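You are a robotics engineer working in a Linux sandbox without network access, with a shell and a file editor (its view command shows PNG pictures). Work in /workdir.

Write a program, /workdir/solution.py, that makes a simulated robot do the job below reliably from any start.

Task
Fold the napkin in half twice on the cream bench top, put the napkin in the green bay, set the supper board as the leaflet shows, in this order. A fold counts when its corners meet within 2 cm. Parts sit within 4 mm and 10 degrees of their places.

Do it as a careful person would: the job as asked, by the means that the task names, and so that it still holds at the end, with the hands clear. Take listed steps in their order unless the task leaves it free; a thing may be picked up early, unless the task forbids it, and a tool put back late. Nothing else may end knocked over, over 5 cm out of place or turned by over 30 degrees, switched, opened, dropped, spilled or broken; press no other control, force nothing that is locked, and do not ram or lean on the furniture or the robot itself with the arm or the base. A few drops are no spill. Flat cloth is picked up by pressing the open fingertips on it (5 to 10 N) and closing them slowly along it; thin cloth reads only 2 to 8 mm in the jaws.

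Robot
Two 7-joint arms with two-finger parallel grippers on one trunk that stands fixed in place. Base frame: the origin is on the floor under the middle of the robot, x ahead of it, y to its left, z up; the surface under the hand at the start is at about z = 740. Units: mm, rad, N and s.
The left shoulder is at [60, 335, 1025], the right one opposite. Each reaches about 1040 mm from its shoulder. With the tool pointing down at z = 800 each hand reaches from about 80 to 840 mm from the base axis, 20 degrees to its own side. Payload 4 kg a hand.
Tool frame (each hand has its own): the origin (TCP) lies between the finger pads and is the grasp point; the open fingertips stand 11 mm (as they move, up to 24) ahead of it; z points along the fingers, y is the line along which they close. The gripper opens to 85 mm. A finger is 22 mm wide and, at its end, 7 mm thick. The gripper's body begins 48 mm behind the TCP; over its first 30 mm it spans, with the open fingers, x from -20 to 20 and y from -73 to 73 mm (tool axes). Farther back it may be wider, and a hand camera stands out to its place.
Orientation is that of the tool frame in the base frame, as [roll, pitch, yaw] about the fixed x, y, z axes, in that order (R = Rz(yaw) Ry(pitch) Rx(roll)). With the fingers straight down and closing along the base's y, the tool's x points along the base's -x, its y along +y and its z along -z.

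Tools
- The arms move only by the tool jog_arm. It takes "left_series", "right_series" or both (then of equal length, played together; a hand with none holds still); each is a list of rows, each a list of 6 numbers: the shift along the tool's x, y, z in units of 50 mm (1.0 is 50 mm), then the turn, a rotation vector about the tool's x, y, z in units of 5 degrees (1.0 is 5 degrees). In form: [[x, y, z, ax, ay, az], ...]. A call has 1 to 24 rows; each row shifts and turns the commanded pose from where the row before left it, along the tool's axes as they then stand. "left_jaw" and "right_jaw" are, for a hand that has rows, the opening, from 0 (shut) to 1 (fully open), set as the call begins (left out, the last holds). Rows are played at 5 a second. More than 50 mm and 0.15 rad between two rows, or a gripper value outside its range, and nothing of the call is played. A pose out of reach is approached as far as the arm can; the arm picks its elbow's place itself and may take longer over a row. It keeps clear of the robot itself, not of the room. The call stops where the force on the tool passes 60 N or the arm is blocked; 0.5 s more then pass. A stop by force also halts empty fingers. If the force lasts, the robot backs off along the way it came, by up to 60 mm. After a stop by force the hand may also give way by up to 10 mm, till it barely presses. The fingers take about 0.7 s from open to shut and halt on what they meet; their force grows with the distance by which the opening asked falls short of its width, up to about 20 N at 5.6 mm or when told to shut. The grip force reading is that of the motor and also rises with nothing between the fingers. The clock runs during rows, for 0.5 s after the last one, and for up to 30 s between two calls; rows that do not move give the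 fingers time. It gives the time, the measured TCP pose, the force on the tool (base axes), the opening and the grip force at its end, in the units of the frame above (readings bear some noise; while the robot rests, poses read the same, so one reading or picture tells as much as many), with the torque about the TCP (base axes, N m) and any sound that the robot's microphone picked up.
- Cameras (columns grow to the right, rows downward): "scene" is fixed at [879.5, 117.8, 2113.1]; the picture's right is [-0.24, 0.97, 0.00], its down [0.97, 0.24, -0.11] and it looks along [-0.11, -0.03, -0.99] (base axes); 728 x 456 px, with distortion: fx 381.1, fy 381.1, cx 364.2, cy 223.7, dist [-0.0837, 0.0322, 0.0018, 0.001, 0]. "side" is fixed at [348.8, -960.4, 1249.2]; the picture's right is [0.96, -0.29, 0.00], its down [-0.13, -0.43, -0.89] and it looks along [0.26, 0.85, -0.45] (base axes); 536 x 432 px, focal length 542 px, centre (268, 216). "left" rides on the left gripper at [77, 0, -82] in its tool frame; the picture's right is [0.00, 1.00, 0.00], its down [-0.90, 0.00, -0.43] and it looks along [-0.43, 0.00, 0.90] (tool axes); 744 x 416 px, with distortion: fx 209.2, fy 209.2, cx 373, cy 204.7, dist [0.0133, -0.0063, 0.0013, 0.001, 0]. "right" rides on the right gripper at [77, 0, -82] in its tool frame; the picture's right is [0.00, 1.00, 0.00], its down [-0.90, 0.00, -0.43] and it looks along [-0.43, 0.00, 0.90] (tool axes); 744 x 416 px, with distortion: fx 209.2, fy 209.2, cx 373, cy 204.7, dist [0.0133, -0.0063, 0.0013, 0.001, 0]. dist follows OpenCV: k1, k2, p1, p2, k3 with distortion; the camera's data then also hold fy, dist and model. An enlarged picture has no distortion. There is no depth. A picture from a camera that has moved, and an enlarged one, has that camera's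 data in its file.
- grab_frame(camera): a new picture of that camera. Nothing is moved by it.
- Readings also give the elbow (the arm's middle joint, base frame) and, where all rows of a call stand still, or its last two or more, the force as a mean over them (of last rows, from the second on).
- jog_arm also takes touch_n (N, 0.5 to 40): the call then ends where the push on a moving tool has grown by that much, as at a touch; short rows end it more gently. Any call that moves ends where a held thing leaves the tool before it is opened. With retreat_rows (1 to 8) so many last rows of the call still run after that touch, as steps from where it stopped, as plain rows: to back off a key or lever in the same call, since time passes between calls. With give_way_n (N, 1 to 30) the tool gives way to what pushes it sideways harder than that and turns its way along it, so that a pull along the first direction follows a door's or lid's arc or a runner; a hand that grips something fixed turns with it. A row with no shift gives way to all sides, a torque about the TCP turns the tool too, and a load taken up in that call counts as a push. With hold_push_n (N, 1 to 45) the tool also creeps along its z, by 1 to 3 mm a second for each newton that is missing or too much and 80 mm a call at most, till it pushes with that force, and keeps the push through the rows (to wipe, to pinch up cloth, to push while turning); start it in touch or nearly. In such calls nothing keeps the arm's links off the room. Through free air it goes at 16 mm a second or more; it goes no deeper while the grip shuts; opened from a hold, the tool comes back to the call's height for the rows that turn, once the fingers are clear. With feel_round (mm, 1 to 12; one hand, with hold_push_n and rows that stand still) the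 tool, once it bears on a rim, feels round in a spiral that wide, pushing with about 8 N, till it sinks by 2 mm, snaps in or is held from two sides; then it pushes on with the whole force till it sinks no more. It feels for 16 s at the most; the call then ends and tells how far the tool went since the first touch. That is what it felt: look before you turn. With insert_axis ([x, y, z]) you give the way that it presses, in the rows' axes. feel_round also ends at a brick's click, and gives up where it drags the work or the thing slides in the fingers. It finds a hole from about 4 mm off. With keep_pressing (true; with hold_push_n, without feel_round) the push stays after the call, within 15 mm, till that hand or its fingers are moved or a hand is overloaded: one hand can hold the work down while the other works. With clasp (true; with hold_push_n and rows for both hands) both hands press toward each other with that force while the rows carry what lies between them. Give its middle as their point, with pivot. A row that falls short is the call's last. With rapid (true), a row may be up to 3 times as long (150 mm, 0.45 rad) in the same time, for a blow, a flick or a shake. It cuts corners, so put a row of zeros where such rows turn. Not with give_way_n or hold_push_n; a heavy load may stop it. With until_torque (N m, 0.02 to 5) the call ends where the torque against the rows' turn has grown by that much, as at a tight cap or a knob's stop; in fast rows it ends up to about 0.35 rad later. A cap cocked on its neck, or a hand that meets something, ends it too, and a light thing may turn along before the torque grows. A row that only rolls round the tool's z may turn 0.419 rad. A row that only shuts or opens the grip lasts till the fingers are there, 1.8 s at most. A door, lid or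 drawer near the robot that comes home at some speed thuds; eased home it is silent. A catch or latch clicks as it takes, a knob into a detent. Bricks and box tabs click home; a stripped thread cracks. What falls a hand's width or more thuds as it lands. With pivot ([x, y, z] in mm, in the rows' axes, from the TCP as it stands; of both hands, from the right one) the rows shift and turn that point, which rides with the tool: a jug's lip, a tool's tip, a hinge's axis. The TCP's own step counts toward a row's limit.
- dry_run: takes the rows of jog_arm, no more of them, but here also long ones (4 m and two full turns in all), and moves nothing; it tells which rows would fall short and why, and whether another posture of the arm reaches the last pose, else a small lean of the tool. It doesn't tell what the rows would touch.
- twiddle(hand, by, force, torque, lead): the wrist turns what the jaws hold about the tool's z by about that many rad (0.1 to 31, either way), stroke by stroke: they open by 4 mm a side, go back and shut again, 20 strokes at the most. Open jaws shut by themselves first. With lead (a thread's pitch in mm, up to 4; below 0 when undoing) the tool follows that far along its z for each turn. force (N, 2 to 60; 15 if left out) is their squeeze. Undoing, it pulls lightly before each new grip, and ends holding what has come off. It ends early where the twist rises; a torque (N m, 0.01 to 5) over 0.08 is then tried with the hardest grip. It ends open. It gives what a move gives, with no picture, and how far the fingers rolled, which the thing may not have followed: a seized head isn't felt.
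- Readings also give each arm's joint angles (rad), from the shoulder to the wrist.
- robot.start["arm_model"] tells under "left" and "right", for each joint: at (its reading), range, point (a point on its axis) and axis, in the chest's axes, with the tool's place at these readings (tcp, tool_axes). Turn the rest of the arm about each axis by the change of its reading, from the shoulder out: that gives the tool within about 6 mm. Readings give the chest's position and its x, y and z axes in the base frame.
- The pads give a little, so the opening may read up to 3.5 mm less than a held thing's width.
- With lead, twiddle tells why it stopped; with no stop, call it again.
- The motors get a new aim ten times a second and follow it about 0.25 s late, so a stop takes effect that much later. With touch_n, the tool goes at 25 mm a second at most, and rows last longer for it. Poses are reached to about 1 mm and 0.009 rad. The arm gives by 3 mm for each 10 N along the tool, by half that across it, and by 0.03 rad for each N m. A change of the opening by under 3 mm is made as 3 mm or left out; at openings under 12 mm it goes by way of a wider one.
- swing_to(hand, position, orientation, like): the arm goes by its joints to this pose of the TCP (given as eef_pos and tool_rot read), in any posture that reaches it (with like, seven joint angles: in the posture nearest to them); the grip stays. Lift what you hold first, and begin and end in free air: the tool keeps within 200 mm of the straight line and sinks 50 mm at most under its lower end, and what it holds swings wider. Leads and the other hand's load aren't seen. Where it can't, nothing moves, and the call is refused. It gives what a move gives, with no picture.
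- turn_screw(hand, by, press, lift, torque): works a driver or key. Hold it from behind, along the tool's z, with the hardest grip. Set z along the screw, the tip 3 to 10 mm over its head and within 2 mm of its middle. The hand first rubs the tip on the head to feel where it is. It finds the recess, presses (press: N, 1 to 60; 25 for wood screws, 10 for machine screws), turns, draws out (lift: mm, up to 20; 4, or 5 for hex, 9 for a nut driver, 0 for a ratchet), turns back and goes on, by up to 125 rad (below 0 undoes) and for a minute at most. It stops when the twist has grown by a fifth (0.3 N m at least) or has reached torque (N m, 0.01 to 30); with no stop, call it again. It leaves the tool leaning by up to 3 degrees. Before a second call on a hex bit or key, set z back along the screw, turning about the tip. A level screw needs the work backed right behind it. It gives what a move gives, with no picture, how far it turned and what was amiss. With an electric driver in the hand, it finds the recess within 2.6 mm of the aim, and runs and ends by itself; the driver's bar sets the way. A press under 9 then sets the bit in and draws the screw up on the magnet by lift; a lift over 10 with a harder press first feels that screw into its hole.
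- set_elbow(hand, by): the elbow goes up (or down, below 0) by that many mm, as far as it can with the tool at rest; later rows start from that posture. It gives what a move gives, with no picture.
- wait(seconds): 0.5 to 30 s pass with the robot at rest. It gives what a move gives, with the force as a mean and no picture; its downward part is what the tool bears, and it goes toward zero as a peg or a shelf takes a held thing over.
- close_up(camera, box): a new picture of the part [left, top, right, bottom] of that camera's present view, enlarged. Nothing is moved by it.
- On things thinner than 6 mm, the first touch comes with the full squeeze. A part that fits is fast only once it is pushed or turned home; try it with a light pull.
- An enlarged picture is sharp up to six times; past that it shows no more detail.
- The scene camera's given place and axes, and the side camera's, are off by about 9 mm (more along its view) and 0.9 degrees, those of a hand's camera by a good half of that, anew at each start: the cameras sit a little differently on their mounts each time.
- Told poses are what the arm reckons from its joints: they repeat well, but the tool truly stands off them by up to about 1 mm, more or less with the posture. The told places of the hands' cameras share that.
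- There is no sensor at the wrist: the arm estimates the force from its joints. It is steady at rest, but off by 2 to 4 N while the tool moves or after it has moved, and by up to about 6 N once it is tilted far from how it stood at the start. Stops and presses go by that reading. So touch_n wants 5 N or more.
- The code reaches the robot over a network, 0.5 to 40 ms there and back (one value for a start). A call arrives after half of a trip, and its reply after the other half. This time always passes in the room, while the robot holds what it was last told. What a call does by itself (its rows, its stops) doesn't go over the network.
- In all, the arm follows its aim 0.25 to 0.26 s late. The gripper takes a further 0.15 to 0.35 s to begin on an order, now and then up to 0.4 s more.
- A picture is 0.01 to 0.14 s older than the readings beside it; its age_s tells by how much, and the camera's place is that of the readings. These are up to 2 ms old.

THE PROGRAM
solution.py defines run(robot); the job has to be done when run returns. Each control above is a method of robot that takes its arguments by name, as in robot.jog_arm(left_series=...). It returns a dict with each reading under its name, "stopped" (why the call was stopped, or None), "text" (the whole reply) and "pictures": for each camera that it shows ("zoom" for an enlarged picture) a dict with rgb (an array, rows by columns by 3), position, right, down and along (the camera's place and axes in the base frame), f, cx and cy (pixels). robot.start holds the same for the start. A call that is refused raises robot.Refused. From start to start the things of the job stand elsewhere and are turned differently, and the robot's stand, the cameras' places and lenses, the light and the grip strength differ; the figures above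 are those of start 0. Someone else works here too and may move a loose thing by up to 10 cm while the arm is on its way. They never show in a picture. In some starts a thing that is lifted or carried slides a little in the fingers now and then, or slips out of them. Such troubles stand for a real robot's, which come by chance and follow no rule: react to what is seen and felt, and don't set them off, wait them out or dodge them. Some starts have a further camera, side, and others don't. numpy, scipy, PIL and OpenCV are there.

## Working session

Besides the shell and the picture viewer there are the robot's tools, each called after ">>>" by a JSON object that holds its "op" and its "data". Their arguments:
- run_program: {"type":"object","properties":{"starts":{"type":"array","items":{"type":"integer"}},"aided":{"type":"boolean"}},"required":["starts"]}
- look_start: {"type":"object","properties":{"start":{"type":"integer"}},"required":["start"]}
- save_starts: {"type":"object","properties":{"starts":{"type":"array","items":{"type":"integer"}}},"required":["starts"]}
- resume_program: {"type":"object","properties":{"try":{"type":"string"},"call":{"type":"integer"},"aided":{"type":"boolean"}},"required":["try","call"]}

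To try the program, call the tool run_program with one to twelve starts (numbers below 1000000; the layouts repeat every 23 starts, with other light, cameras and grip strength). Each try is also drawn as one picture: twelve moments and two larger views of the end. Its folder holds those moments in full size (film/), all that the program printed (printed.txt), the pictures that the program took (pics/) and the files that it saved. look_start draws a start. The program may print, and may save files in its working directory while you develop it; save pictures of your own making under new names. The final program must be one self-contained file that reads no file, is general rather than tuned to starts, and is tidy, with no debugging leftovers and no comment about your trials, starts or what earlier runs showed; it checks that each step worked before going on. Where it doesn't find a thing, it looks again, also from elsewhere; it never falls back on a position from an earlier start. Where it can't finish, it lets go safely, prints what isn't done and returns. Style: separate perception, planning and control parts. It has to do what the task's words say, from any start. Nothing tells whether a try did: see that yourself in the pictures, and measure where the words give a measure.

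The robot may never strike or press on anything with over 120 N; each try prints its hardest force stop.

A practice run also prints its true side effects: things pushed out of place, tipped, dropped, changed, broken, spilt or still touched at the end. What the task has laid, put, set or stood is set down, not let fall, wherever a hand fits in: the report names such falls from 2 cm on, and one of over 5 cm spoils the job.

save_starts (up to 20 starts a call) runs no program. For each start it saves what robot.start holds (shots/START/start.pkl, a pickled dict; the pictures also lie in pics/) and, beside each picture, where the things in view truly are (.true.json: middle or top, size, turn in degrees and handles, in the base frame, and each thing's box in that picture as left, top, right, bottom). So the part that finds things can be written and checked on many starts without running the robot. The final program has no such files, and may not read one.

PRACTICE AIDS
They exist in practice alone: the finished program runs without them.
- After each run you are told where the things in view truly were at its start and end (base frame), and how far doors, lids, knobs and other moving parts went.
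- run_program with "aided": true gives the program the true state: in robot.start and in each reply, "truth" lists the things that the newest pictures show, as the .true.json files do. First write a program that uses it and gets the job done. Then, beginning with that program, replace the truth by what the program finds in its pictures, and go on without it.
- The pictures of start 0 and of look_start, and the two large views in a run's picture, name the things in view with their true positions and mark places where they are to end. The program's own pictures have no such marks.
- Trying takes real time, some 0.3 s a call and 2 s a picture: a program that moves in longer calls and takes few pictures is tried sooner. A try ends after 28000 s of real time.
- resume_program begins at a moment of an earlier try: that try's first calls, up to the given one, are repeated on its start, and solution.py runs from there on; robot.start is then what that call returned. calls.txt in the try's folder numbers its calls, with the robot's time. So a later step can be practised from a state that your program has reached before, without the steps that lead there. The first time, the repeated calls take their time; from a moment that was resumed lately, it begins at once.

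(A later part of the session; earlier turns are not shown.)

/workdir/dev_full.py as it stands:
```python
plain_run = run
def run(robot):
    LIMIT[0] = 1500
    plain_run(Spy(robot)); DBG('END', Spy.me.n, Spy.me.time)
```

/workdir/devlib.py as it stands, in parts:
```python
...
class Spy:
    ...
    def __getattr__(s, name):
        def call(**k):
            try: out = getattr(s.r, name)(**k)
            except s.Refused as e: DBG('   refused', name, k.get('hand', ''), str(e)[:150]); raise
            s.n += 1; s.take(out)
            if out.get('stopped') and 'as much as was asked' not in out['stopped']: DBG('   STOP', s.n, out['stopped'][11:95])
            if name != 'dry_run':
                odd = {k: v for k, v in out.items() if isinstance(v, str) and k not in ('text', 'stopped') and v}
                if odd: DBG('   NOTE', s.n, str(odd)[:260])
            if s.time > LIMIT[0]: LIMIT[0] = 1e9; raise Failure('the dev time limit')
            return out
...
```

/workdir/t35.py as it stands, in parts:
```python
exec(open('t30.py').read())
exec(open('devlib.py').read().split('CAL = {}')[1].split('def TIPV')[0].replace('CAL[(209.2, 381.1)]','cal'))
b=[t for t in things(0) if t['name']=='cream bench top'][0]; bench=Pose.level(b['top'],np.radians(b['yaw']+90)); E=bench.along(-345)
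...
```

>>> {"op": "run_program", "data": {"starts": [46,47,51,55,56,57,58,60,61,62,65,66], "aided": true}}

```text
start 46: the program ran to its end; ended at 660 s after 449 calls; force stops 0; side effects: none; picture: runs/092_start46/film.png
truly, at the start (base frame, mm): napkin middle [689.0, 391.0, 754.0], its own corners [[719.0, 417.0, 740.0], [767.0, 352.0, 741.0], [667.0, 270.0, 744.0], [620.0, 516.0, 741.0]], 35% lying open; cream bench top top [840.0, 130.0, 740.0], turned -90.0 degrees; green bay top [730.0, 60.0, 752.0], turned -90.0 degrees; milk bottle middle [681.0, -400.0, 786.0], turned -165.0 degrees; candle holder middle [556.0, 103.0, 757.0], turned 154.0 degrees; clementine middle [570.0, 15.0, 760.0], turned -110.0 degrees; mince pie middle [563.0, -109.0, 751.0], turned -1.0 degrees; mince pie middle [565.0, -211.0, 751.0], turned -168.0 degrees; candle middle [641.0, -319.0, 766.0], turned 61.0 degrees; candle ring middle [579.0, 197.0, 744.0], turned -71.0 degrees; carrot middle [768.0, -303.0, 749.0], turned 20.0 degrees; candle rest middle [555.0, -290.0, 748.0], turned -90.0 degrees; supper board middle [730.0, -40.0, 753.0], turned -90.0 degrees
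truly, at the end (base frame, mm): napkin middle [721.0, 69.0, 754.0], its own corners [[643.0, 138.0, 756.0], [645.0, 138.0, 757.0], [646.0, 148.0, 753.0], [644.0, 149.0, 755.0]], 27% lying open; cream bench top top [840.0, 130.0, 740.0], turned -90.0 degrees; green bay top [730.0, 60.0, 752.0], turned -90.0 degrees; milk bottle middle [798.0, -91.0, 798.0], turned -141.0 degrees; candle holder middle [798.0, -200.0, 769.0], turned 99.0 degrees; clementine middle [765.0, -145.0, 772.0], turned -128.0 degrees; mince pie middle [718.0, -201.0, 763.0], turned -16.0 degrees; mince pie middle [719.0, -90.0, 763.0], turned -89.0 degrees; candle middle [798.0, -200.0, 796.0], turned 72.0 degrees; candle ring middle [797.0, -199.0, 790.0], turned -90.0 degrees; carrot middle [652.0, -145.0, 761.0], turned -89.0 degrees

start 47: the program ran to its end; ended at 469 s after 256 calls; force stops 0; side effects: none; picture: runs/092_start47/film.png
truly, at the start (base frame, mm): napkin middle [280.0, 704.0, 754.0], its own corners [[283.0, 758.0, 741.0], [367.0, 730.0, 750.0], [384.0, 621.0, 742.0], [143.0, 700.0, 741.0]], 36% lying open; cream bench top top [573.0, 615.0, 740.0], turned -45.0 degrees; green bay top [545.0, 488.0, 752.0], turned -45.0 degrees; milk bottle middle [797.0, 117.0, 786.0], turned 117.0 degrees; candle holder middle [438.0, 373.0, 757.0], turned 46.0 degrees; clementine middle [485.0, 300.0, 760.0], turned -23.0 degrees; mince pie middle [543.0, 239.0, 751.0], turned -53.0 degrees; mince pie middle [587.0, 159.0, 751.0], turned 54.0 degrees; candle middle [658.0, 185.0, 766.0], turned 51.0 degrees; candle ring middle [358.0, 395.0, 744.0], turned 169.0 degrees; carrot middle [764.0, 202.0, 749.0], turned 40.0 degrees; supper board middle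 [615.0, 417.0, 753.0], turned -45.0 degrees; candle rest middle [668.0, 117.0, 748.0], turned -45.0 degrees
truly, at the end (base frame, mm): napkin middle [279.0, 548.0, 744.0], its own corners [[173.0, 533.0, 741.0], [175.0, 535.0, 745.0], [176.0, 548.0, 741.0], [171.0, 547.0, 741.0]], 25% lying open; cream bench top top [573.0, 615.0, 740.0], turned -45.0 degrees; green bay top [545.0, 488.0, 752.0], turned -45.0 degrees; milk bottle middle [797.0, 117.0, 786.0], turned 117.0 degrees; candle holder middle [438.0, 373.0, 757.0], turned 46.0 degrees; clementine middle [485.0, 300.0, 760.0], turned -23.0 degrees; mince pie middle [543.0, 239.0, 751.0], turned -53.0 degrees; mince pie middle [587.0, 159.0, 751.0], turned 54.0 degrees; candle middle [658.0, 185.0, 766.0], turned 51.0 degrees; candle ring middle [358.0, 395.0, 744.0], turned 169.0 degrees; carrot middle [764.0, 202.0, 749.0], turned 40.0 degrees
The job is not done: the folded napkin could not be taken up.

start 51: the program ran to its end; ended at 636 s after 455 calls; force stops 0; side effects: none; picture: runs/092_start51/film.png
truly, at the start (base frame, mm): napkin middle [753.0, -354.0, 755.0], its own corners [[804.0, -353.0, 741.0], [780.0, -435.0, 741.0], [687.0, -448.0, 741.0], [738.0, -213.0, 742.0]], 36% lying open; cream bench top top [651.0, -608.0, 740.0], turned -135.0 degrees; green bay top [523.0, -580.0, 752.0], turned -135.0 degrees; milk bottle middle [167.0, -833.0, 786.0], turned 16.0 degrees; candle holder middle [401.0, -449.0, 757.0], turned -133.0 degrees; clementine middle [351.0, -497.0, 760.0], turned -149.0 degrees; mince pie middle [269.0, -593.0, 751.0], turned -19.0 degrees; mince pie middle [109.0, -776.0, 751.0], turned 119.0 degrees; candle middle [243.0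, -671.0, 766.0], turned 54.0 degrees; candle ring middle [484.0, -370.0, 744.0], turned 135.0 degrees; carrot middle [304.0, -891.0, 749.0], turned -49.0 degrees; candle rest middle [152.0, -704.0, 748.0], turned -135.0 degrees; supper board middle [453.0, -651.0, 753.0], turned -135.0 degrees
truly, at the end (base frame, mm): napkin middle [524.0, -570.0, 755.0], its own corners [[521.0, -465.0, 766.0], [523.0, -473.0, 752.0], [524.0, -470.0, 765.0], [521.0, -466.0, 766.0]], 27% lying open; cream bench top top [651.0, -608.0, 740.0], turned -135.0 degrees; green bay top [523.0, -580.0, 752.0], turned -135.0 degrees; milk bottle middle [465.0, -735.0, 798.0], turned 49.0 degrees; candle holder middle [387.0, -811.0, 769.0], turned -173.0 degrees; clementine middle [403.0, -749.0, 772.0], turned 166.0 degrees; mince pie middle [331.0, -755.0, 763.0], turned 9.0 degrees; mince pie middle [409.0, -677.0, 763.0], turned 80.0 degrees; candle middle [386.0, -811.0, 796.0], turned 58.0 degrees; candle ring middle [385.0, -811.0, 790.0], turned 105.0 degrees; carrot middle [323.0, -670.0, 761.0], turned -134.0 degrees; supper board middle [453.0, -651.0, 753.0], turned -135.0 degrees; candle rest middle [152.0, -704.0, 748.0], turned -135.0 degrees

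start 55: the program ran to its end; ended at 744 s after 496 calls; force stops 0; side effects: none; picture: runs/092_start55/film.png
truly, at the start (base frame, mm): napkin middle [692.0, 393.0, 757.0], its own corners [[718.0, 434.0, 741.0], [776.0, 372.0, 752.0], [712.0, 326.0, 741.0], [578.0, 474.0, 741.0]], 32% lying open; cream bench top top [840.0, 130.0, 740.0], turned -90.0 degrees; green bay top [730.0, 60.0, 752.0], turned -90.0 degrees; milk bottle middle [576.0, -398.0, 786.0], turned -138.0 degrees; candle holder middle [544.0, 67.0, 757.0], turned -37.0 degrees; clementine middle [568.0, -17.0, 760.0], turned -148.0 degrees; mince pie middle [576.0, -121.0, 751.0], turned 172.0 degrees; mince pie middle [695.0, -391.0, 751.0], turned -126.0 degrees; candle middle [843.0, -342.0, 766.0], turned 44.0 degrees; candle ring middle [605.0, 215.0, 744.0], turned 100.0 degrees; carrot middle [681.0, -294.0, 749.0], turned 10.0 degrees; candle rest middle [555.0, -290.0, 748.0], turned -90.0 degrees; supper board middle [730.0, -40.0, 753.0], turned -90.0 degrees
truly, at the end (base frame, mm): napkin middle [726.0, 71.0, 758.0], its own corners [[640.0, 134.0, 755.0], [651.0, 135.0, 758.0], [644.0, 139.0, 754.0], [646.0, 148.0, 754.0]], 25% lying open; cream bench top top [840.0, 130.0, 740.0], turned -90.0 degrees; green bay top [730.0, 60.0, 752.0], turned -90.0 degrees; milk bottle middle [798.0, -90.0, 798.0], turned -115.0 degrees; candle holder middle [797.0, -201.0, 769.0], turned -97.0 degrees; clementine middle [765.0, -145.0, 772.0], turned -160.0 degrees; mince pie middle [717.0, -199.0, 763.0], turned -162.0 degrees; mince pie middle [718.0, -90.0, 763.0], turned -17.0 degrees; candle middle [797.0, -201.0, 796.0], turned 55.0 degrees; candle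 ring middle [797.0, -201.0, 790.0], turned 90.0 degrees; carrot middle [652.0, -145.0, 761.0], turned -89.0 degrees

start 56: the program ran to its end; ended at 1077 s after 888 calls; force stops 0; side effects: none; picture: runs/092_start56/film.png
truly, at the start (base frame, mm): napkin middle [674.0, 239.0, 755.0], its own corners [[711.0, 274.0, 741.0], [757.0, 208.0, 752.0], [683.0, 139.0, 741.0], [564.0, 319.0, 741.0]], 35% lying open; cream bench top top [840.0, 30.0, 740.0], turned -90.0 degrees; green bay top [762.0, -252.0, 752.0], turned 93.0 degrees; milk bottle middle [644.0, -483.0, 786.0], turned -134.0 degrees; candle holder middle [562.0, -15.0, 757.0], turned -120.0 degrees; clementine middle [575.0, -113.0, 760.0], turned -84.0 degrees; mince pie middle [586.0, -213.0, 751.0], turned -72.0 degrees; mince pie middle [574.0, -307.0, 751.0], turned -66.0 degrees; candle middle [839.0, -455.0, 766.0], turned 6.0 degrees; candle ring middle [534.0, 66.0, 744.0], turned 114.0 degrees; carrot middle [667.0, -416.0, 749.0], turned -1.0 degrees; candle rest middle [555.0, -390.0, 748.0], turned -90.0 degrees; supper board middle [756.0, -152.0, 753.0], turned 93.0 degrees
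truly, at the end (base frame, mm): napkin middle [754.0, -243.0, 756.0], its own corners [[671.0, -182.0, 755.0], [671.0, -181.0, 758.0], [674.0, -168.0, 753.0], [669.0, -174.0, 753.0]], 26% lying open; cream bench top top [840.0, 30.0, 740.0], turned -90.0 degrees; green bay top [758.0, -253.0, 752.0], turned 94.0 degrees; milk bottle middle [644.0, -483.0, 786.0], turned -134.0 degrees; candle holder middle [560.0, -13.0, 757.0], turned -111.0 degrees; clementine middle [709.0, -51.0, 772.0], turned -86.0 degrees; mince pie middle [760.0, -102.0, 763.0], turned -123.0 degrees; mince pie middle [752.0, 8.0, 763.0], turned -50.0 degrees; candle middle [839.0, -455.0, 766.0], turned 6.0 degrees; candle ring middle [534.0, 66.0, 744.0], turned 114.0 degrees; carrot middle [827.0, -42.0, 762.0], turned 94.0 degrees
The job is not done: the candle holder could not be set in its place.

start 57: the program ran to its end; ended at 731 s after 500 calls; force stops 0; side effects: none; picture: runs/092_start57/film.png
truly, at the start (base frame, mm): napkin middle [694.0, 276.0, 755.0], its own corners [[724.0, 315.0, 741.0], [779.0, 255.0, 745.0], [718.0, 152.0, 743.0], [599.0, 364.0, 741.0]], 33% lying open; cream bench top top [840.0, 30.0, 740.0], turned -90.0 degrees; green bay top [730.0, -40.0, 752.0], turned -90.0 degrees; milk bottle middle [604.0, -476.0, 786.0], turned 127.0 degrees; candle holder middle [582.0, -57.0, 757.0], turned 175.0 degrees; clementine middle [544.0, -134.0, 760.0], turned -94.0 degrees; mince pie middle [569.0, -215.0, 751.0], turned 65.0 degrees; mince pie middle [552.0, -315.0, 751.0], turned 88.0 degrees; candle middle [772.0, -388.0, 766.0], turned 94.0 degrees; candle ring middle [560.0, 22.0, 744.0], turned 45.0 degrees; carrot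 middle [710.0, -460.0, 749.0], turned 9.0 degrees; candle rest middle [555.0, -390.0, 748.0], turned -90.0 degrees
truly, at the end (base frame, mm): napkin middle [723.0, -28.0, 754.0], its own corners [[643.0, 45.0, 756.0], [647.0, 45.0, 757.0], [645.0, 46.0, 753.0], [647.0, 46.0, 754.0]], 25% lying open; cream bench top top [840.0, 30.0, 740.0], turned -90.0 degrees; green bay top [730.0, -40.0, 752.0], turned -90.0 degrees; milk bottle middle [798.0, -190.0, 798.0], turned 151.0 degrees; candle holder middle [797.0, -301.0, 769.0], turned 133.0 degrees; clementine middle [765.0, -245.0, 772.0], turned -83.0 degrees; mince pie middle [718.0, -190.0, 763.0], turned -18.0 degrees; mince pie middle [718.0, -300.0, 763.0], turned 54.0 degrees; candle middle [797.0, -301.0, 796.0], turned 100.0 degrees; candle ring middle [797.0, -302.0, 790.0], turned 27.0 degrees; carrot middle [652.0, -245.0, 761.0], turned -90.0 degrees

start 58: the program ran to its end; ended at 729 s after 499 calls; force stops 0; side effects: none; picture: runs/092_start58/film.png
truly, at the start (base frame, mm): napkin middle [661.0, 313.0, 756.0], its own corners [[699.0, 333.0, 741.0], [721.0, 259.0, 745.0], [661.0, 201.0, 741.0], [578.0, 415.0, 741.0]], 32% lying open; cream bench top top [840.0, 30.0, 740.0], turned -90.0 degrees; green bay top [730.0, -40.0, 752.0], turned -90.0 degrees; milk bottle middle [887.0, -368.0, 786.0], turned 152.0 degrees; candle holder middle [542.0, -38.0, 757.0], turned 69.0 degrees; clementine middle [566.0, -192.0, 760.0], turned -112.0 degrees; mince pie middle [614.0, -462.0, 751.0], turned 16.0 degrees; mince pie middle [557.0, -276.0, 751.0], turned -27.0 degrees; candle middle [800.0, -379.0, 766.0], turned -31.0 degrees; candle ring middle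 [537.0, 49.0, 744.0], turned 36.0 degrees; carrot middle [656.0, -388.0, 749.0], turned 1.0 degrees; candle rest middle [555.0, -390.0, 748.0], turned -90.0 degrees; supper board middle [730.0, -140.0, 753.0], turned -90.0 degrees
truly, at the end (base frame, mm): napkin middle [721.0, -30.0, 754.0], its own corners [[644.0, 43.0, 754.0], [648.0, 43.0, 756.0], [645.0, 46.0, 753.0], [645.0, 48.0, 754.0]], 26% lying open; cream bench top top [840.0, 30.0, 740.0], turned -90.0 degrees; green bay top [730.0, -40.0, 752.0], turned -90.0 degrees; milk bottle middle [798.0, -190.0, 798.0], turned 164.0 degrees; candle holder middle [797.0, -300.0, 769.0], turned 33.0 degrees; clementine middle [765.0, -245.0, 772.0], turned -125.0 degrees; mince pie middle [718.0, -190.0, 763.0], turned -18.0 degrees; mince pie middle [718.0, -300.0, 763.0], turned -17.0 degrees; candle middle [797.0, -299.0, 796.0], turned -20.0 degrees; candle ring middle [798.0, -300.0, 790.0], turned 31.0 degrees; carrot middle [652.0, -243.0, 761.0], turned -90.0 degrees

start 60: the program ran to its end; ended at 691 s after 481 calls; force stops 0; side effects: none; picture: runs/092_start60/film.png
truly, at the start (base frame, mm): napkin middle [694.0, 251.0, 756.0], its own corners [[720.0, 286.0, 741.0], [774.0, 223.0, 747.0], [716.0, 141.0, 741.0], [591.0, 336.0, 741.0]], 36% lying open; cream bench top top [840.0, 30.0, 740.0], turned -90.0 degrees; green bay top [730.0, -40.0, 752.0], turned -90.0 degrees; milk bottle middle [871.0, -485.0, 786.0], turned -128.0 degrees; candle holder middle [554.0, -31.0, 757.0], turned -26.0 degrees; clementine middle [560.0, -184.0, 760.0], turned -33.0 degrees; mince pie middle [750.0, -488.0, 751.0], turned 84.0 degrees; mince pie middle [547.0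, -307.0, 751.0], turned 68.0 degrees; candle middle [859.0, -392.0, 766.0], turned 101.0 degrees; candle ring middle [519.0, 95.0, 744.0], turned -33.0 degrees; carrot middle [756.0, -383.0, 749.0], turned -1.0 degrees; candle rest middle [555.0, -390.0, 748.0], turned -90.0 degrees
truly, at the end (base frame, mm): napkin middle [722.0, -32.0, 754.0], its own corners [[643.0, 41.0, 755.0], [647.0, 38.0, 756.0], [646.0, 44.0, 753.0], [645.0, 46.0, 755.0]], 26% lying open; cream bench top top [840.0, 30.0, 740.0], turned -90.0 degrees; green bay top [730.0, -40.0, 752.0], turned -90.0 degrees; milk bottle middle [799.0, -191.0, 798.0], turned -104.0 degrees; candle holder middle [798.0, -300.0, 769.0], turned -68.0 degrees; clementine middle [765.0, -245.0, 772.0], turned -45.0 degrees; mince pie middle [718.0, -300.0, 763.0], turned 127.0 degrees; mince pie middle [719.0, -189.0, 763.0], turned -18.0 degrees; candle middle [797.0, -301.0, 796.0], turned 101.0 degrees; candle ring middle [797.0, -300.0, 790.0], turned -90.0 degrees; carrot middle [652.0, -244.0, 761.0], turned -90.0 degrees

start 61: the program ran to its end; ended at 770 s after 491 calls; force stops 0; side effects: none; picture: runs/092_start61/film.png
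truly, at the start (base frame, mm): napkin middle [678.0, 380.0, 755.0], its own corners [[689.0, 426.0, 741.0], [766.0, 390.0, 741.0], [739.0, 265.0, 741.0], [550.0, 437.0, 741.0]], 35% lying open; cream bench top top [840.0, 130.0, 740.0], turned -90.0 degrees; green bay top [739.0, -119.0, 752.0], turned 85.0 degrees; milk bottle middle [865.0, -383.0, 786.0], turned -39.0 degrees; candle holder middle [581.0, 87.0, 757.0], turned -80.0 degrees; clementine middle [540.0, -89.0, 760.0], turned -168.0 degrees; mince pie middle [696.0, -371.0, 751.0], turned 137.0 degrees; mince pie middle [575.0, -176.0, 751.0], turned -79.0 degrees; candle middle [511.0, -29.0, 766.0], turned -147.0 degrees; candle ring middle [562.0, 232.0, 744.0], turned -71.0 degrees; carrot middle [727.0, -264.0, 749.0], turned 0.0 degrees; candle rest middle [555.0, -290.0, 748.0], turned -90.0 degrees
truly, at the end (base frame, mm): napkin middle [731.0, -109.0, 754.0], its own corners [[660.0, -29.0, 755.0], [663.0, -33.0, 756.0], [662.0, -27.0, 753.0], [661.0, -24.0, 754.0]], 26% lying open; cream bench top top [840.0, 130.0, 740.0], turned -90.0 degrees; green bay top [738.0, -119.0, 752.0], turned 85.0 degrees; milk bottle middle [682.0, 36.0, 798.0], turned -1.0 degrees; candle holder middle [692.0, 146.0, 769.0], turned -79.0 degrees; clementine middle [720.0, 88.0, 772.0], turned -149.0 degrees; mince pie middle [771.0, 139.0, 763.0], turned 158.0 degrees; mince pie middle [763.0, 30.0, 763.0], turned -131.0 degrees; candle middle [692.0, 147.0, 796.0], turned -128.0 degrees; candle ring middle [692.0, 148.0, 790.0], turned -96.0 degrees; carrot middle [833.0, 79.0, 762.0], turned 85.0 degrees

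start 62: the program ran to its end; ended at 722 s after 502 calls; force stops 0; side effects: none; picture: runs/092_start62/film.png
truly, at the start (base frame, mm): napkin middle [653.0, 305.0, 755.0], its own corners [[686.0, 340.0, 740.0], [725.0, 260.0, 745.0], [661.0, 202.0, 741.0], [544.0, 399.0, 741.0]], 34% lying open; cream bench top top [840.0, 30.0, 740.0], turned -90.0 degrees; green bay top [730.0, -40.0, 752.0], turned -90.0 degrees; milk bottle middle [809.0, -423.0, 786.0], turned -115.0 degrees; candle holder middle [572.0, 5.0, 757.0], turned 126.0 degrees; clementine middle [555.0, -91.0, 760.0], turned -69.0 degrees; mince pie middle [566.0, -188.0, 751.0], turned 15.0 degrees; mince pie middle [564.0, -297.0, 751.0], turned -47.0 degrees; candle middle [573.0, -398.0, 766.0], turned 118.0 degrees; candle ring middle [577.0, 83.0, 744.0], turned 88.0 degrees; carrot middle [697.0, -406.0, 749.0], turned 31.0 degrees; candle rest middle [597.0, -418.0, 748.0], turned -116.0 degrees; supper board middle [730.0, -140.0, 753.0], turned -90.0 degrees
truly, at the end (base frame, mm): napkin middle [722.0, -32.0, 754.0], its own corners [[643.0, 43.0, 754.0], [648.0, 41.0, 759.0], [644.0, 43.0, 753.0], [645.0, 45.0, 754.0]], 26% lying open; cream bench top top [840.0, 30.0, 740.0], turned -90.0 degrees; green bay top [730.0, -40.0, 752.0], turned -90.0 degrees; milk bottle middle [797.0, -190.0, 798.0], turned -98.0 degrees; candle holder middle [798.0, -300.0, 769.0], turned 78.0 degrees; clementine middle [765.0, -245.0, 772.0], turned -87.0 degrees; mince pie middle [718.0, -189.0, 763.0], turned -90.0 degrees; mince pie middle [717.0, -300.0, 763.0], turned -17.0 degrees; candle middle [798.0, -300.0, 796.0], turned 130.0 degrees; candle ring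 middle [798.0, -300.0, 790.0], turned 30.0 degrees; carrot middle [652.0, -244.0, 761.0], turned -90.0 degrees

start 65: the program ran to its end; ended at 756 s after 549 calls; force stops 0; side effects: none; picture: runs/092_start65/film.png
truly, at the start (base frame, mm): napkin middle [673.0, -253.0, 755.0], its own corners [[713.0, -270.0, 741.0], [672.0, -335.0, 744.0], [583.0, -325.0, 741.0], [705.0, -115.0, 743.0]], 33% lying open; cream bench top top [615.0, -573.0, 740.0], turned -135.0 degrees; green bay top [488.0, -544.0, 752.0], turned -135.0 degrees; milk bottle middle [234.0, -914.0, 786.0], turned 90.0 degrees; candle holder middle [387.0, -404.0, 757.0], turned -137.0 degrees; clementine middle [302.0, -497.0, 760.0], turned -101.0 degrees; mince pie middle [97.0, -780.0, 751.0], turned -143.0 degrees; mince pie middle [205.0, -598.0, 751.0], turned -124.0 degrees; candle middle [335.0, -950.0, 766.0], turned -99.0 degrees; candle ring middle [519.0, -333.0, 744.0], turned 3.0 degrees; carrot middle [244.0, -808.0, 749.0], turned -32.0 degrees; candle rest middle [117.0, -668.0, 748.0], turned -135.0 degrees
truly, at the end (base frame, mm): napkin middle [488.0, -536.0, 755.0], its own corners [[488.0, -426.0, 756.0], [483.0, -440.0, 752.0], [487.0, -434.0, 757.0], [484.0, -432.0, 756.0]], 27% lying open; cream bench top top [615.0, -573.0, 740.0], turned -135.0 degrees; green bay top [488.0, -544.0, 752.0], turned -135.0 degrees; milk bottle middle [430.0, -699.0, 798.0], turned 117.0 degrees; candle holder middle [352.0, -776.0, 769.0], turned 178.0 degrees; clementine middle [368.0, -714.0, 772.0], turned -116.0 degrees; mince pie middle [295.0, -720.0, 763.0], turned -135.0 degrees; mince pie middle [374.0, -642.0, 763.0], turned -135.0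 degrees; candle middle [352.0, -776.0, 796.0], turned -54.0 degrees; candle ring middle [351.0, -775.0, 790.0], turned -76.0 degrees; carrot middle [288.0, -634.0, 761.0], turned -134.0 degrees; supper board middle [417.0, -615.0, 753.0], turned -135.0 degrees; candle rest middle [117.0, -668.0, 748.0], turned -135.0 degrees

start 66: the program ran to its end; ended at 663 s after 463 calls; force stops 0; side effects: none; picture: runs/092_start66/film.png
truly, at the start (base frame, mm): napkin middle [271.0, 755.0, 755.0], its own corners [[268.0, 787.0, 741.0], [343.0, 790.0, 741.0], [352.0, 726.0, 741.0], [134.0, 715.0, 741.0]], 34% lying open; cream bench top top [538.0, 650.0, 740.0], turned -45.0 degrees; green bay top [509.0, 523.0, 752.0], turned -45.0 degrees; milk bottle middle [853.0, 280.0, 786.0], turned -74.0 degrees; candle holder middle [394.0, 418.0, 757.0], turned -51.0 degrees; clementine middle [457.0, 303.0, 760.0], turned -57.0 degrees; mince pie middle [801.0, 138.0, 751.0], turned -145.0 degrees; mince pie middle [539.0, 239.0, 751.0], turned -28.0 degrees; candle middle [716.0, 117.0, 766.0], turned 134.0 degrees; candle ring middle [382.0, 347.0, 744.0], turned -43.0 degrees; carrot middle [766.0, 202.0, 749.0], turned 48.0 degrees; supper board middle [580.0, 452.0, 753.0], turned -45.0 degrees; leaflet middle [850.0, 572.0, 873.0], turned -46.0 degrees
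truly, at the end (base frame, mm): napkin middle [502.0, 528.0, 758.0], its own corners [[392.0, 518.0, 756.0], [402.0, 522.0, 756.0], [398.0, 521.0, 753.0], [394.0, 526.0, 754.0]], 26% lying open; cream bench top top [538.0, 650.0, 740.0], turned -45.0 degrees; green bay top [509.0, 523.0, 752.0], turned -45.0 degrees; milk bottle middle [664.0, 465.0, 798.0], turned -53.0 degrees; candle holder middle [742.0, 386.0, 769.0], turned -60.0 degrees; clementine middle [679.0, 403.0, 772.0], turned -42.0 degrees; mince pie middle [684.0, 331.0, 763.0], turned 167.0 degrees; mince pie middle [606.0, 409.0, 763.0], turned -43.0 degrees; candle middle [741.0, 386.0, 796.0], turned 173.0 degrees; candle ring middle [740.0, 386.0, 790.0], turned -44.0 degrees; carrot middle [599.0, 324.0, 761.0], turned -45.0 degrees
```

```bash
cd /workdir
python3 lg.py 092 47 51 55 66 65 | cut -c1-420; echo; sed -n '/delivery/,$p' runs/092_start47/log.txt | cut -c1-330 | head -24; grep -h NOTE runs/092_*/log.txt | cut -c1-200 | sed 's/NOTE [0-9]*//' | sort | uniq -c | sort -rn | head -12
```

```text
47 pull pull sl1 sl1 sl2 h[2,0]<-20,-15/-16,-3> W1.5/1.5<-25,7/-18,3> TA@116 L[2,5] 
    F1@137[4,1,2]=3/12 sl1 TU@144 h[0,3]<2,1/3,4> sl1 h[1,3]<-18,-15/-20,-11> W2.1/2.1<-27,10/-27,11> TA@167 L[3,8] 
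    F2@189[1,3]=15 del:[0.98, sl1 dia(24,-99,-41)<> sl1 dia(24,-100,-41)<> sl1 dia(25,-100,-41)<> sl1 dia(24,-99,-41)<> sl1 dia(24,-100,-41)<> sl1 dia(24,-100,-41)<> sl1 !the job failed: the folded napkin could not 
51 pull MISS sl1 sl2 h[2,1]<-18,-19/-17,-5> W1.5/1.5<-26,5/-19,5> TA@96 L[2,4] 
    F1@117[3,1,2]=7/6 sl1 TU@124 h[3,1]<-15,-16/-14,-16> W1.9/1.9<-25,7/-23,6> TA@138 L[2,3] 
    F2@158[1,1]=6 del:[0.09, sl1 dia(2,1,1)<-32,-18/-27,-28/-32,-13/-34,-16> W3.3<-39,10/-21,5/-36,11/-39,11> ob5 BAY [-5.2 -3.1] 1 -14 2 =16 DO@195 !STOP 258 row 9 (right hand): the held thing 
55 pull !STOP 48 row 4 (left hand): the held thing le pull sl1 sl2 h[3,0]<-20,-9/1,1> sl2 h[2,0]<-18,-8/-20,-10> W1.6/1.6<-20,6/-23,6> TA@122 L[1,2] 
    F1@145[1,1,2]=6/6 sl1 TU@152 h[2,1]<-15,-8/-14,3> sl1 h[2,1]<-17,-18/-21,-8> W2.0/2.0<-33,9/-29,9> TA@175 L[5,1] 
    F2@197[11,4]=15 del:[0.15, sl1 dia(1,-1,0)<-35,-9/-32,-2/-33,-10/-37,-12> W3.2<-36,10/-32,10/-33,8/-38,10> ob9 BAY [-8.3 -3.6] 2 -11 6 =15 DO@237 !STOP 282 row 4 (right hand): the held thing  !STOP 321 row 1 (right hand): the held thing 
65 pull MISS sl1 sl1 sl2 sl2 h[3,0]<-19,-13/-22,-7> W1.6/1.6<-25,6/-23,5> TA@128 L[2,2] 
    F1@149[1,0,2]=2/7 sl1 TU@156 h[4,0]<-20,-12/-18,-13> W2.3/2.1<-25,5/-23,4> TA@170 L[2,2] 
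    F2@194[1,2]=7 del:[0.13, sl1 dia(1,0,1)<-31,-23/-28,-28/-34,-7/-33,-16> W3.2<-39,11/-21,6/-36,12/-38,12> ob2 BAY [-5.4 -2.9] 1 -11 2 =15 DO@231
66 pull sl1 sl1 sl2 h[2,1]<-19,-8/-20,-10> W1.6/1.6<-17,9/-24,6> TA@98 !at (-30, 325, 1.2) [(27, 1.6), (22, 1.6)] L[2,1] 
    F1@119[1,1,3]=3/7 sl1 TU@126 h[1,3]<-20,-3/-19,-2> W2.5/2.8<-22,13/-21,13> TA@140 L[4,9] 
    F2@162[6,3]=15 del:[0.88, sl1 !short left [ 2.  -0.1 46. ] [-3.06, -0.86, - dia(2,0,0)<-40,-3/-32,-2/-30,-6/-33,-8> W3.1<-40,11/-33,10/-30,7/-34,9> ob9 BAY [-5.5 1. ] 3 -14 3 =10 DO@205 !STOP 252 row 4 (left hand): the held thing l !STOP 304 row 6 (left hand): the held thing l

  delivery [('l', 0.98, -1, -0.6, 0.25, 94, -45), ('l', 1.26, 1, -0.7, 0.25, 14, -45), ('l', 1.66, -1, -0.1, 0.25, 214, 45), ('l', 1.96, 1, -0.1, 0.25, 214, 45), ('l', 2.24, -1, -0.1, 0.25, 214, -135)]
   dry left hand would fall short: row 10, 11 (row 10: joint 7 at its end (1 is at the shoulder); short by 80.0 mm and 0.105 rad; another posture of the arm reaches the last pose)
   dry every row is in reach
  slide {'left': [[98, -86], [73, 14]]}
   NOTE 196 {'left hand out of reach, approached as far as the arm can': 'row 2 (row 2: joint 1 at its end (1 is at the shoulder); short by 20.0 mm and 0.0 rad)'}
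   NOTE 197 {'left hand out of reach, approached as far as the arm can': 'row 4 (row 4: joint 1 at its end (1 is at the shoulder); short by 4.0 mm and 0.0 rad)'}
   press 0.0 [(array([ 0.9, -1.7, 31. ]), [-0.3, -0.3, 1.8], 0)]
   NOTE 199 {'left hand out of reach, approached as far as the arm can': 'row 1 (row 1: joint 1 at its end (1 is at the shoulder); short by 10.0 mm and 0.07 rad)'}
o11 t407 n203 0.24  box 149 152 | -342,224,0 -339,224,4 -329,232,0 -334,235,0 10:5 20:15 21:14 30:14 31:13 32:5
  diamond 203 24 -99 -41 [[8,-20,1],[11,-20,5],[21,-11,1],[16,-9,1]]
  slide {'left': [[97, -85], [73, 14]]}
   NOTE 205 {'left hand out of reach, approached as far as the arm can': 'row 1 (row 1: joint 1 at its end (1 is at the shoulder); short by 7.0 mm and 0.0 rad)'}
   NOTE 206 {'left hand out of reach, approached as far as the arm can': 'row 8 (row 8: joint 1 at its end (1 is at the shoulder); short by 4.0 mm and 0.017 rad)'}
   press 0.3 [(array([ 4.2, -2.3, 27.9]), [-1.2, 0.1, 1.1], 0)]
   NOTE 208 {'left hand out of reach, approached as far as the arm can': 'row 1 (row 1: joint 1 at its end (1 is at the shoulder); short by 7.0 mm and 0.035 rad)'}
o12 t418 n212 0.23  box 149 152 | -342,224,0 -339,224,4 -329,232,0 -334,235,0 10:5 20:15 21:14 30:14 31:13 32:5
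  diamond 212 24 -100 -41 [[8,-20,1],[11,-20,5],[21,-11,1],[16,-9,1]]
  slide {'left': [[98, -86], [73, 14]]}
   NOTE 214 {'left hand out of reach, approached as far as the arm can': 'row 2 (row 2: joint 1 at its end (1 is at the shoulder); short by 14.0 mm and 0.0 rad)'}
   NOTE 215 {'left hand out of reach, approached as far as the arm can': 'row 4 (row 4: joint 1 at its end (1 is at the shoulder); short by 4.0 mm and 0.0 rad)'}
   press 1.5 [(array([ 2.4, -0.2, 36.6]), [0.4, -1.1, 0.9], 0)]
   NOTE 217 {'left hand out of reach, approached as far as the arm can': 'row 1 (row 1: joint 1 at its end (1 is at the shoulder); short by 10.0 mm and 0.07 rad)'}
o13 t427 n221 0.24  box 150 152 | -342,224,0 -339,224,4 -329,232,0 -334,235,0 10:5 20:15 21:14 30:14 31:13 32:5
  diamond 221 25 -100 -41 [[8,-20,1],[11,-20,5],[21,-11,1],[16,-9,1]]
     49     {'stopped in row 9 (right hand)': "the force on the tool changed by as much as was asked; the commanded pose now lies on the row's line, as far along as the tool got"}
     30     {'stopped in row 9 (left hand)': "the force on the tool changed by as much as was asked; the commanded pose now lies on the row's line, as far along as the tool got"}
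     28     {'stopped in row 4 (left hand)': "the force on the tool changed by as much as was asked; the commanded pose now lies on the row's line, as far along as the tool got"}
     25     {'stopped in row 5 (left hand)': "the force on the tool changed by as much as was asked; the commanded pose now lies on the row's line, as far along as the tool got"}
     25     {'stopped in row 10 (left hand)': "the force on the tool changed by as much as was asked; the commanded pose now lies on the row's line, as far along as the tool got"}
     20     {'stopped in row 10 (right hand)': "the force on the tool changed by as much as was asked; the commanded pose now lies on the row's line, as far along as the tool got"}
     16     {'stopped in row 6 (left hand)': "the force on the tool changed by as much as was asked; the commanded pose now lies on the row's line, as far along as the tool got"}
     12     {'stopped in row 8 (right hand)': "the force on the tool changed by as much as was asked; the commanded pose now lies on the row's line, as far along as the tool got"}
     11     {'stopped in row 7 (left hand)': "the force on the tool changed by as much as was asked; the commanded pose now lies on the row's line, as far along as the tool got"}
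      9     {'stopped in row 8 (left hand)': "the force on the tool changed by as much as was asked; the commanded pose now lies on the row's line, as far along as the tool got"}
      9     {'stopped in row 21 (right hand)': "the force on the tool changed by as much as was asked; the commanded pose now lies on the row's line, as far along as the tool got"}
      9     {'stopped in row 11 (right hand)': "the force on the tool changed by as much as was asked; the commanded pose now lies on the row's line, as far along as the tool got"}
```

```bash
cd /workdir && sed -n '/^carrot/,$p' runs/092_start56/log.txt | cut -c1-200 | head -60
```

```text
carrot 583.6 True
  seated [1.2 4.1 0. ] 1 0.87
  approach carrot right (array([-0.2, -0.2,  0. ]), 0.78)
   NOTE 350 {'stopped in row 8 (right hand)': "the force on the tool changed by as much as was asked; the commanded pose now lies on the row's line, as far along as the tool got"}
   NOTE 351 {'stopped in row 1 (right hand)': "the force on the tool changed by as much as was asked; the commanded pose now lies on the row's line, as far along as the tool got"}
  hold 20.0 44.8 (array([-0.3,  1.5,  0.5]), 0.87)
  held 20.0 [-0.4 -0.3 -0.4] 0.6 0.83 0.77 ('true', array([ 0.6,  0.6, -0.4]))
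  lift 38.0
  held 20.0 [-1.3 -0.2  0.9] -0.7 0.83 0.8 ('true', array([ 0.6, -1.5,  0.4]))
  held 20.0 [-1.1  0.1  1. ] -0.7 0.85 0.82 ('true', array([-0.5, -0.4,  0.4]))
   NOTE 367 {'stopped in row 9 (right hand)': "the force on the tool changed by as much as was asked; the commanded pose now lies on the row's line, as far along as the tool got"}
  gap (0, 0) [ 0.7 -0.4  0.6] [-0.8, 1.2, 1.8]
carrot 611.4 True
  seated [-362.4  184.9  -12. ] -95 0.9
  approach carrot right (array([-0. ,  0.1,  0. ]), 0.85)
  hold 20.8 36.2 (array([-0.3,  0.6,  0.2]), 0.9)
  held 20.8 [0.1 0.  0.1] 0.1 0.85 0.85 ('true', array([ 1.3, -0.9,  0. ]))
  lift 54.0
  held 20.8 [ 0.6  0.1 -0.2] 0.0 0.88 0.92 ('true', array([ 1.8,  0.2, -0.3]))
  held 20.8 [ 0.6 -0.3 -0.5] -0.1 0.9 0.9 ('true', array([ 2.2, -0.2, -0.7]))
  refit (3, 2) 0 [-0.  -0.6  0. ]
  refit (12, 6, 3, 2) 72 [-4.2 -1.5  0. ]
   NOTE 398 {'stopped in row 9 (right hand)': "the force on the tool changed by as much as was asked; the commanded pose now lies on the row's line, as far along as the tool got"}
  gap (0, 0) [-0.1 -0.1 -0.9] [-0.1, -0.8, 5.4]
carrot 639.2 True
  seated [1.1 2.  0. ] 1 0.87
  approach candle holder left (array([0.9, 0.7, 0. ]), 0.95)
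  hold 23.6 39.4 (array([0.5, 1.3, 0. ]), 0.89)
  held 23.6 [ 0.1 -0.3 -0.1] 0.1 0.88 0.89 ('true', array([-0.4, -0.8, -0.6]))
  lift 30.0
  held 23.6 [ 0.4 -0.4 -0.2] 0.1 0.89 0.9 ('true', array([-0.6, -0.3, -0.3]))
  held 23.6 [-0.1 -0.3 -0.2] 0.1 0.88 0.9 ('true', array([-1.1, -0.7,  0.3]))
  refit (3, 2) 40 [-2.1  0.2  0. ]
  refit (12, 6, 3, 2) 137 [-5.2 -0.1  0. ]
   NOTE 428 {'stopped in row 6 (left hand)': "the force on the tool changed by as much as was asked; the commanded pose now lies on the row's line, as far along as the tool got"}
   NOTE 429 {'stopped in row 4 (left hand)': "the force on the tool changed by as much as was asked; the commanded pose now lies on the row's line, as far along as the tool got"}
  gap (0, 0) [0.4 0.1 5. ] [-2.1, -0.7, -1.3]
  held 23.6 [ 0.3 -0.2 -0.3] 0.1 0.88 0.88 ('true', array([-0.8, -0.8, -0.1]))
  refit (3, 2) 46 [-1.8  0.2  0. ]
  refit (12, 6, 3, 2) 139 [-5.1 -0.2  0. ]
   NOTE 438 {'stopped in row 7 (left hand)': "the force on the tool changed by as much as was asked; the commanded pose now lies on the row's line, as far along as the tool got"}
   NOTE 439 {'stopped in row 4 (left hand)': "the force on the tool changed by as much as was asked; the commanded pose now lies on the row's line, as far along as the tool got"}
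  gap (0, 0) [ 0.5 -0.5  5. ] [-1.9, -0.1, 1.1]
   NOTE 444 {'stopped in row 7 (left hand)': "the force on the tool changed by as much as was asked; the commanded pose now lies on the row's line, as far along as the tool got"}
   NOTE 445 {'stopped in row 5 (left hand)': "the force on the tool changed by as much as was asked; the commanded pose now lies on the row's line, as far along as the tool got"}
  gap (1, 0) [ 0.4 -0.1  4.9] [-1.7, -0.6, -0.4]
   NOTE 450 {'stopped in row 7 (left hand)': "the force on the tool changed by as much as was asked; the commanded pose now lies on the row's line, as far along as the tool got"}
   NOTE 451 {'stopped in row 4 (left hand)': "the force on the tool changed by as much as was asked; the commanded pose now lies on the row's line, as far along as the tool got"}
  gap (-1, 0) [ 0.4 -0.4  4.7] [-1.5, -0.3, -1.1]
   NOTE 456 {'stopped in row 5 (left hand)': "the force on the tool changed by as much as was asked; the commanded pose now lies on the row's line, as far along as the tool got"}
   NOTE 457 {'stopped in row 4 (left hand)': "the force on the tool changed by as much as was asked; the commanded pose now lies on the row's line, as far along as the tool got"}
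  gap (0, 1) [-0.1 -0.1  4.9] [-1.2, 0.0, -1.0]
   NOTE 460 {'stopped in row 6 (left hand)': "the force on the tool changed by as much as was asked; the commanded pose now lies on the row's line, as far along as the tool got"}
   NOTE 461 {'stopped in row 5 (left hand)': "the force on the tool changed by as much as was asked; the commanded pose now lies on the row's line, as far along as the tool got"}
  gap (0, -1) [-0.1  0.   4.9] [-1.1, -1.0, -3.0]
   NOTE 466 {'stopped in row 6 (left hand)': "the force on the tool changed by as much as was asked; the commanded pose now lies on the row's line, as far along as the tool got"}
   NOTE 467 {'stopped in row 4 (left hand)': "the force on the tool changed by as much as was asked; the commanded pose now lies on the row's line, as far along as the tool got"}
  gap (2, 0) [ 0.1 -0.2  5. ] [-2.5, 0.0, -1.6]
   NOTE 472 {'stopped in row 6 (left hand)': "the force on the tool changed by as much as was asked; the commanded pose now lies on the row's line, as far along as the tool got"}
   NOTE 473 {'stopped in row 4 (left hand)': "the force on the tool changed by as much as was asked; the commanded pose now lies on the row's line, as far along as the tool got"}
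```

View /workdir/runs/092_start51/film.png

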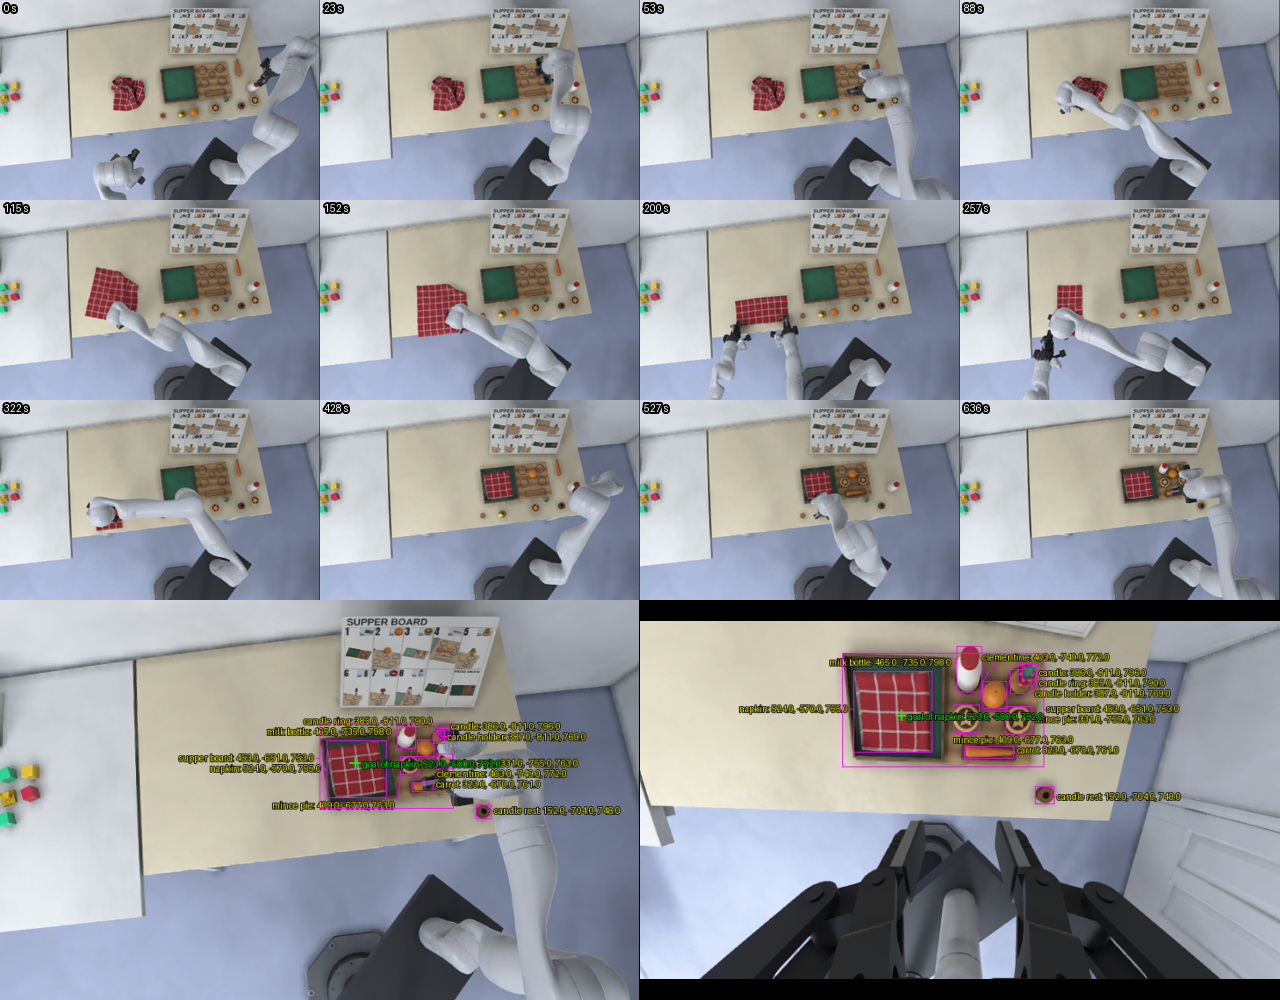

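```bash
cd /workdir && python3 - <<'E'
s=open('devlib.py').read()
s=s.replace("and k not in ('text', 'stopped') and v}","and k not in ('text', 'stopped') and v and not k.startswith('stopped in')}")
open('devlib.py','w').write(s)
E
grep -h NOTE runs/092_*/log.txt | grep -v "stopped in" | cut -c1-230 | sed 's/NOTE [0-9]*//; s/row [0-9, ]*//g; s/by [0-9.]* mm.*//' | sort | uniq -c | sort -rn | head -20; grep -c "out of reach" runs/092_*/log.txt | tr '\n' ' '; echo; grep -n "twisted\|refused" runs/092_start47/log.txt runs/092_start66/log.txt | cut -c1-200; grep -v "NOTE" runs/092_start56/log.txt | sed -n '/DONE/,/^carrot/p' | cut -c1-170 | grep -v "held\|lift"
```

```text
     23     {'left hand out of reach, approached as far as the arm can': '(: joint 1 at its end (1 is at the shoulder); short 
     15     {'right hand out of reach, approached as far as the arm can': '(: joint 4 at its end (1 is at the shoulder); short 
     11     {'left hand out of reach, approached as far as the arm can': '(: joint 5 at its end (1 is at the shoulder); short 
      2     {'left hand out of reach, approached as far as the arm can': '(: joint 4 at its end (1 is at the shoulder); short 
      1     {'left hand out of reach, approached as far as the arm can': '(: joint 7 at its end (1 is at the shoulder); short 
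runs/092_start46/log.txt:1 runs/092_start47/log.txt:21 runs/092_start51/log.txt:0 runs/092_start55/log.txt:3 runs/092_start56/log.txt:1 runs/092_start57/log.txt:5 runs/092_start58/log.txt:5 runs/092_start60/log.txt:0 runs/092_start61/log.txt:5 runs/092_start62/log.txt:4 runs/092_start65/log.txt:4 runs/092_start66/log.txt:3 
runs/092_start47/log.txt:71:   twisted left [0.74, -0.13, 1.38, 1.73, 0.16, 1.25, -0.14] [-0.47, -0.0, 0.3, 1.71, -0.0, 1.24, 0.02]
runs/092_start47/log.txt:125:   twisted left [-2.83, -0.68, -1.13, 1.67, -0.77, 1.64, 0.9] [-1.43, 0.03, -0.68, 1.69, 0.01, 1.23, -0.0]
runs/092_start66/log.txt:60:   twisted left [1.0, 0.12, 1.95, 1.73, -0.15, 1.26, 0.22] [-0.88, 0.0, -0.1, 1.7, -0.01, 1.24, 0.03]
DONE 205 456.8
  approach clementine right (array([0.6, 1.5, 0. ]), 1.0)
  hold 46.8 27.0 (array([0.1, 0.5, 0. ]), 0.77)
  refit (3, 2) 279 [-0.2 -0.3  0. ]
  gap (0, 0) [-0.1  0.1  0. ] [-0.1, 0.5, 2.3]
clementine 483.1 True
  seated [ 0.4 -0.6  0. ] 0 0.77
  approach mince pie right (array([-0.8, -1.1,  0. ]), 1.0)
  hold 49.2 1.8 (array([-0.2, -0.2, -0. ]), 0.97)
  refit (3, 2) 207 [-0.1 -0.1  0. ]
  gap (0, 0) [ 0.1  0.2 -2. ] [-0.2, -1.0, 2.1]
mince pie 517.0 True
  seated [0.4 0.4 0. ] -1 1.0
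  approach mince pie right (array([-1. , -1.2,  0. ]), 1.0)
  hold 49.2 1.8 (array([ 0.4, -0.4,  0.1]), 0.97)
  refit (3, 2) 181 [ 0.7 -0.3  0. ]
  gap (0, 0) [ 0.2  0.8 -2.9] [-0.7, -1.4, 4.8]
mince pie 553.6 True
  seated [ 1.4 -0.3  0. ] 0 1.0
  approach carrot right (array([-0.9,  0.2,  0. ]), 0.85)
  hold 20.8 38.7 (array([-0.1,  0.6,  0.2]), 0.88)
  refit (3, 2) 82 [-0.3 -0.2  0. ]
  refit (12, 6, 3, 2) 82 [-0.2 -0.2  0. ]
  gap (0, 0) [ 0.1  0.7 -0.6] [0.3, -1.0, 4.9]
carrot 583.6 True
```

```bash
cd /workdir && for s in 46 51 55 57 58 60 61 62 65 66; do echo "== $s"; grep -v NOTE runs/092_start$s/log.txt | sed -n '/DONE/,$p' | grep "refit\|gap\|seated\|failed\|lost\|^[a-z]\|approach.*None" | awk '/refit/{printf "r%s ", ($2=="(3,")?$4:("W" $6)} /gap/{printf "g "} /seated/{printf "ok\n"} /failed/{printf "PF "} /lost/{printf "LOST "} /approach/{printf "AN "} /^[a-z]/{printf "%s%s ", substr($1,1,3), substr($2,1,3)}' | tr '\n' '|'; echo; done
```

```text
== 46
r297 g cle435 ok|r224 g minpie ok|r160 g minpie ok|r136 g car536 ok|r116 g canhol ok|g can594 ok|g canrin ok|r140 g milbot ok|
== 51
r259 g cle423 ok|r221 g minpie ok|r161 g minpie ok|r125 g car519 ok|r111 g canhol ok|g can576 ok|g canrin ok|r133 g milbot ok|
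== 55
r276 g cle524 ok|r231 g minpie ok|r127 g minpie ok|r100 g car624 ok|r95 g canhol ok|g can679 ok|g canrin ok|r115 g milbot ok|
== 57
AN r252 g cle496 ok|r234 g minpie ok|r129 g minpie ok|r130 g car596 ok|r83 rW79 g canhol ok|g can650 ok|g canrin ok|LOST milbot r126 g milbot ok|
== 58
r265 g cle517 ok|r239 g minpie ok|r158 g minpie ok|r114 g car613 ok|r98 g canhol ok|g can668 ok|g canrin ok|r130 g milbot ok|
== 60
r272 g cle461 ok|r254 g minpie ok|PF AN r153 g minpie ok|r132 g car568 ok|r88 rW89 g canhol ok|g can624 ok|g canrin ok|r129 g milbot ok|
== 61
r273 g cle487 ok|PF r173 g minpie ok|AN r167 g minpie ok|r79 rW80 g car634 ok|r127 g canhol ok|g can702 ok|g canrin ok|r115 g milbot ok|
== 62
r283 g cle472 ok|r230 g minpie ok|r133 g minpie ok|r126 g car575 ok|r107 g canhol ok|g can633 ok|g canrin ok|g canrin ok|r132 g milbot ok|
== 65
r271 g cle483 ok|r210 g minpie ok|r149 g minpie ok|r118 g car583 ok|g car610 ok|r118 g car636 ok|r114 g canhol ok|g can693 ok|g canrin ok|r148 g milbot ok|
== 66
r279 g cle445 ok|r226 g minpie ok|r135 g minpie ok|r142 g car543 ok|r72 rW74 g canhol ok|g can600 ok|g canrin ok|r134 g milbot ok|
```

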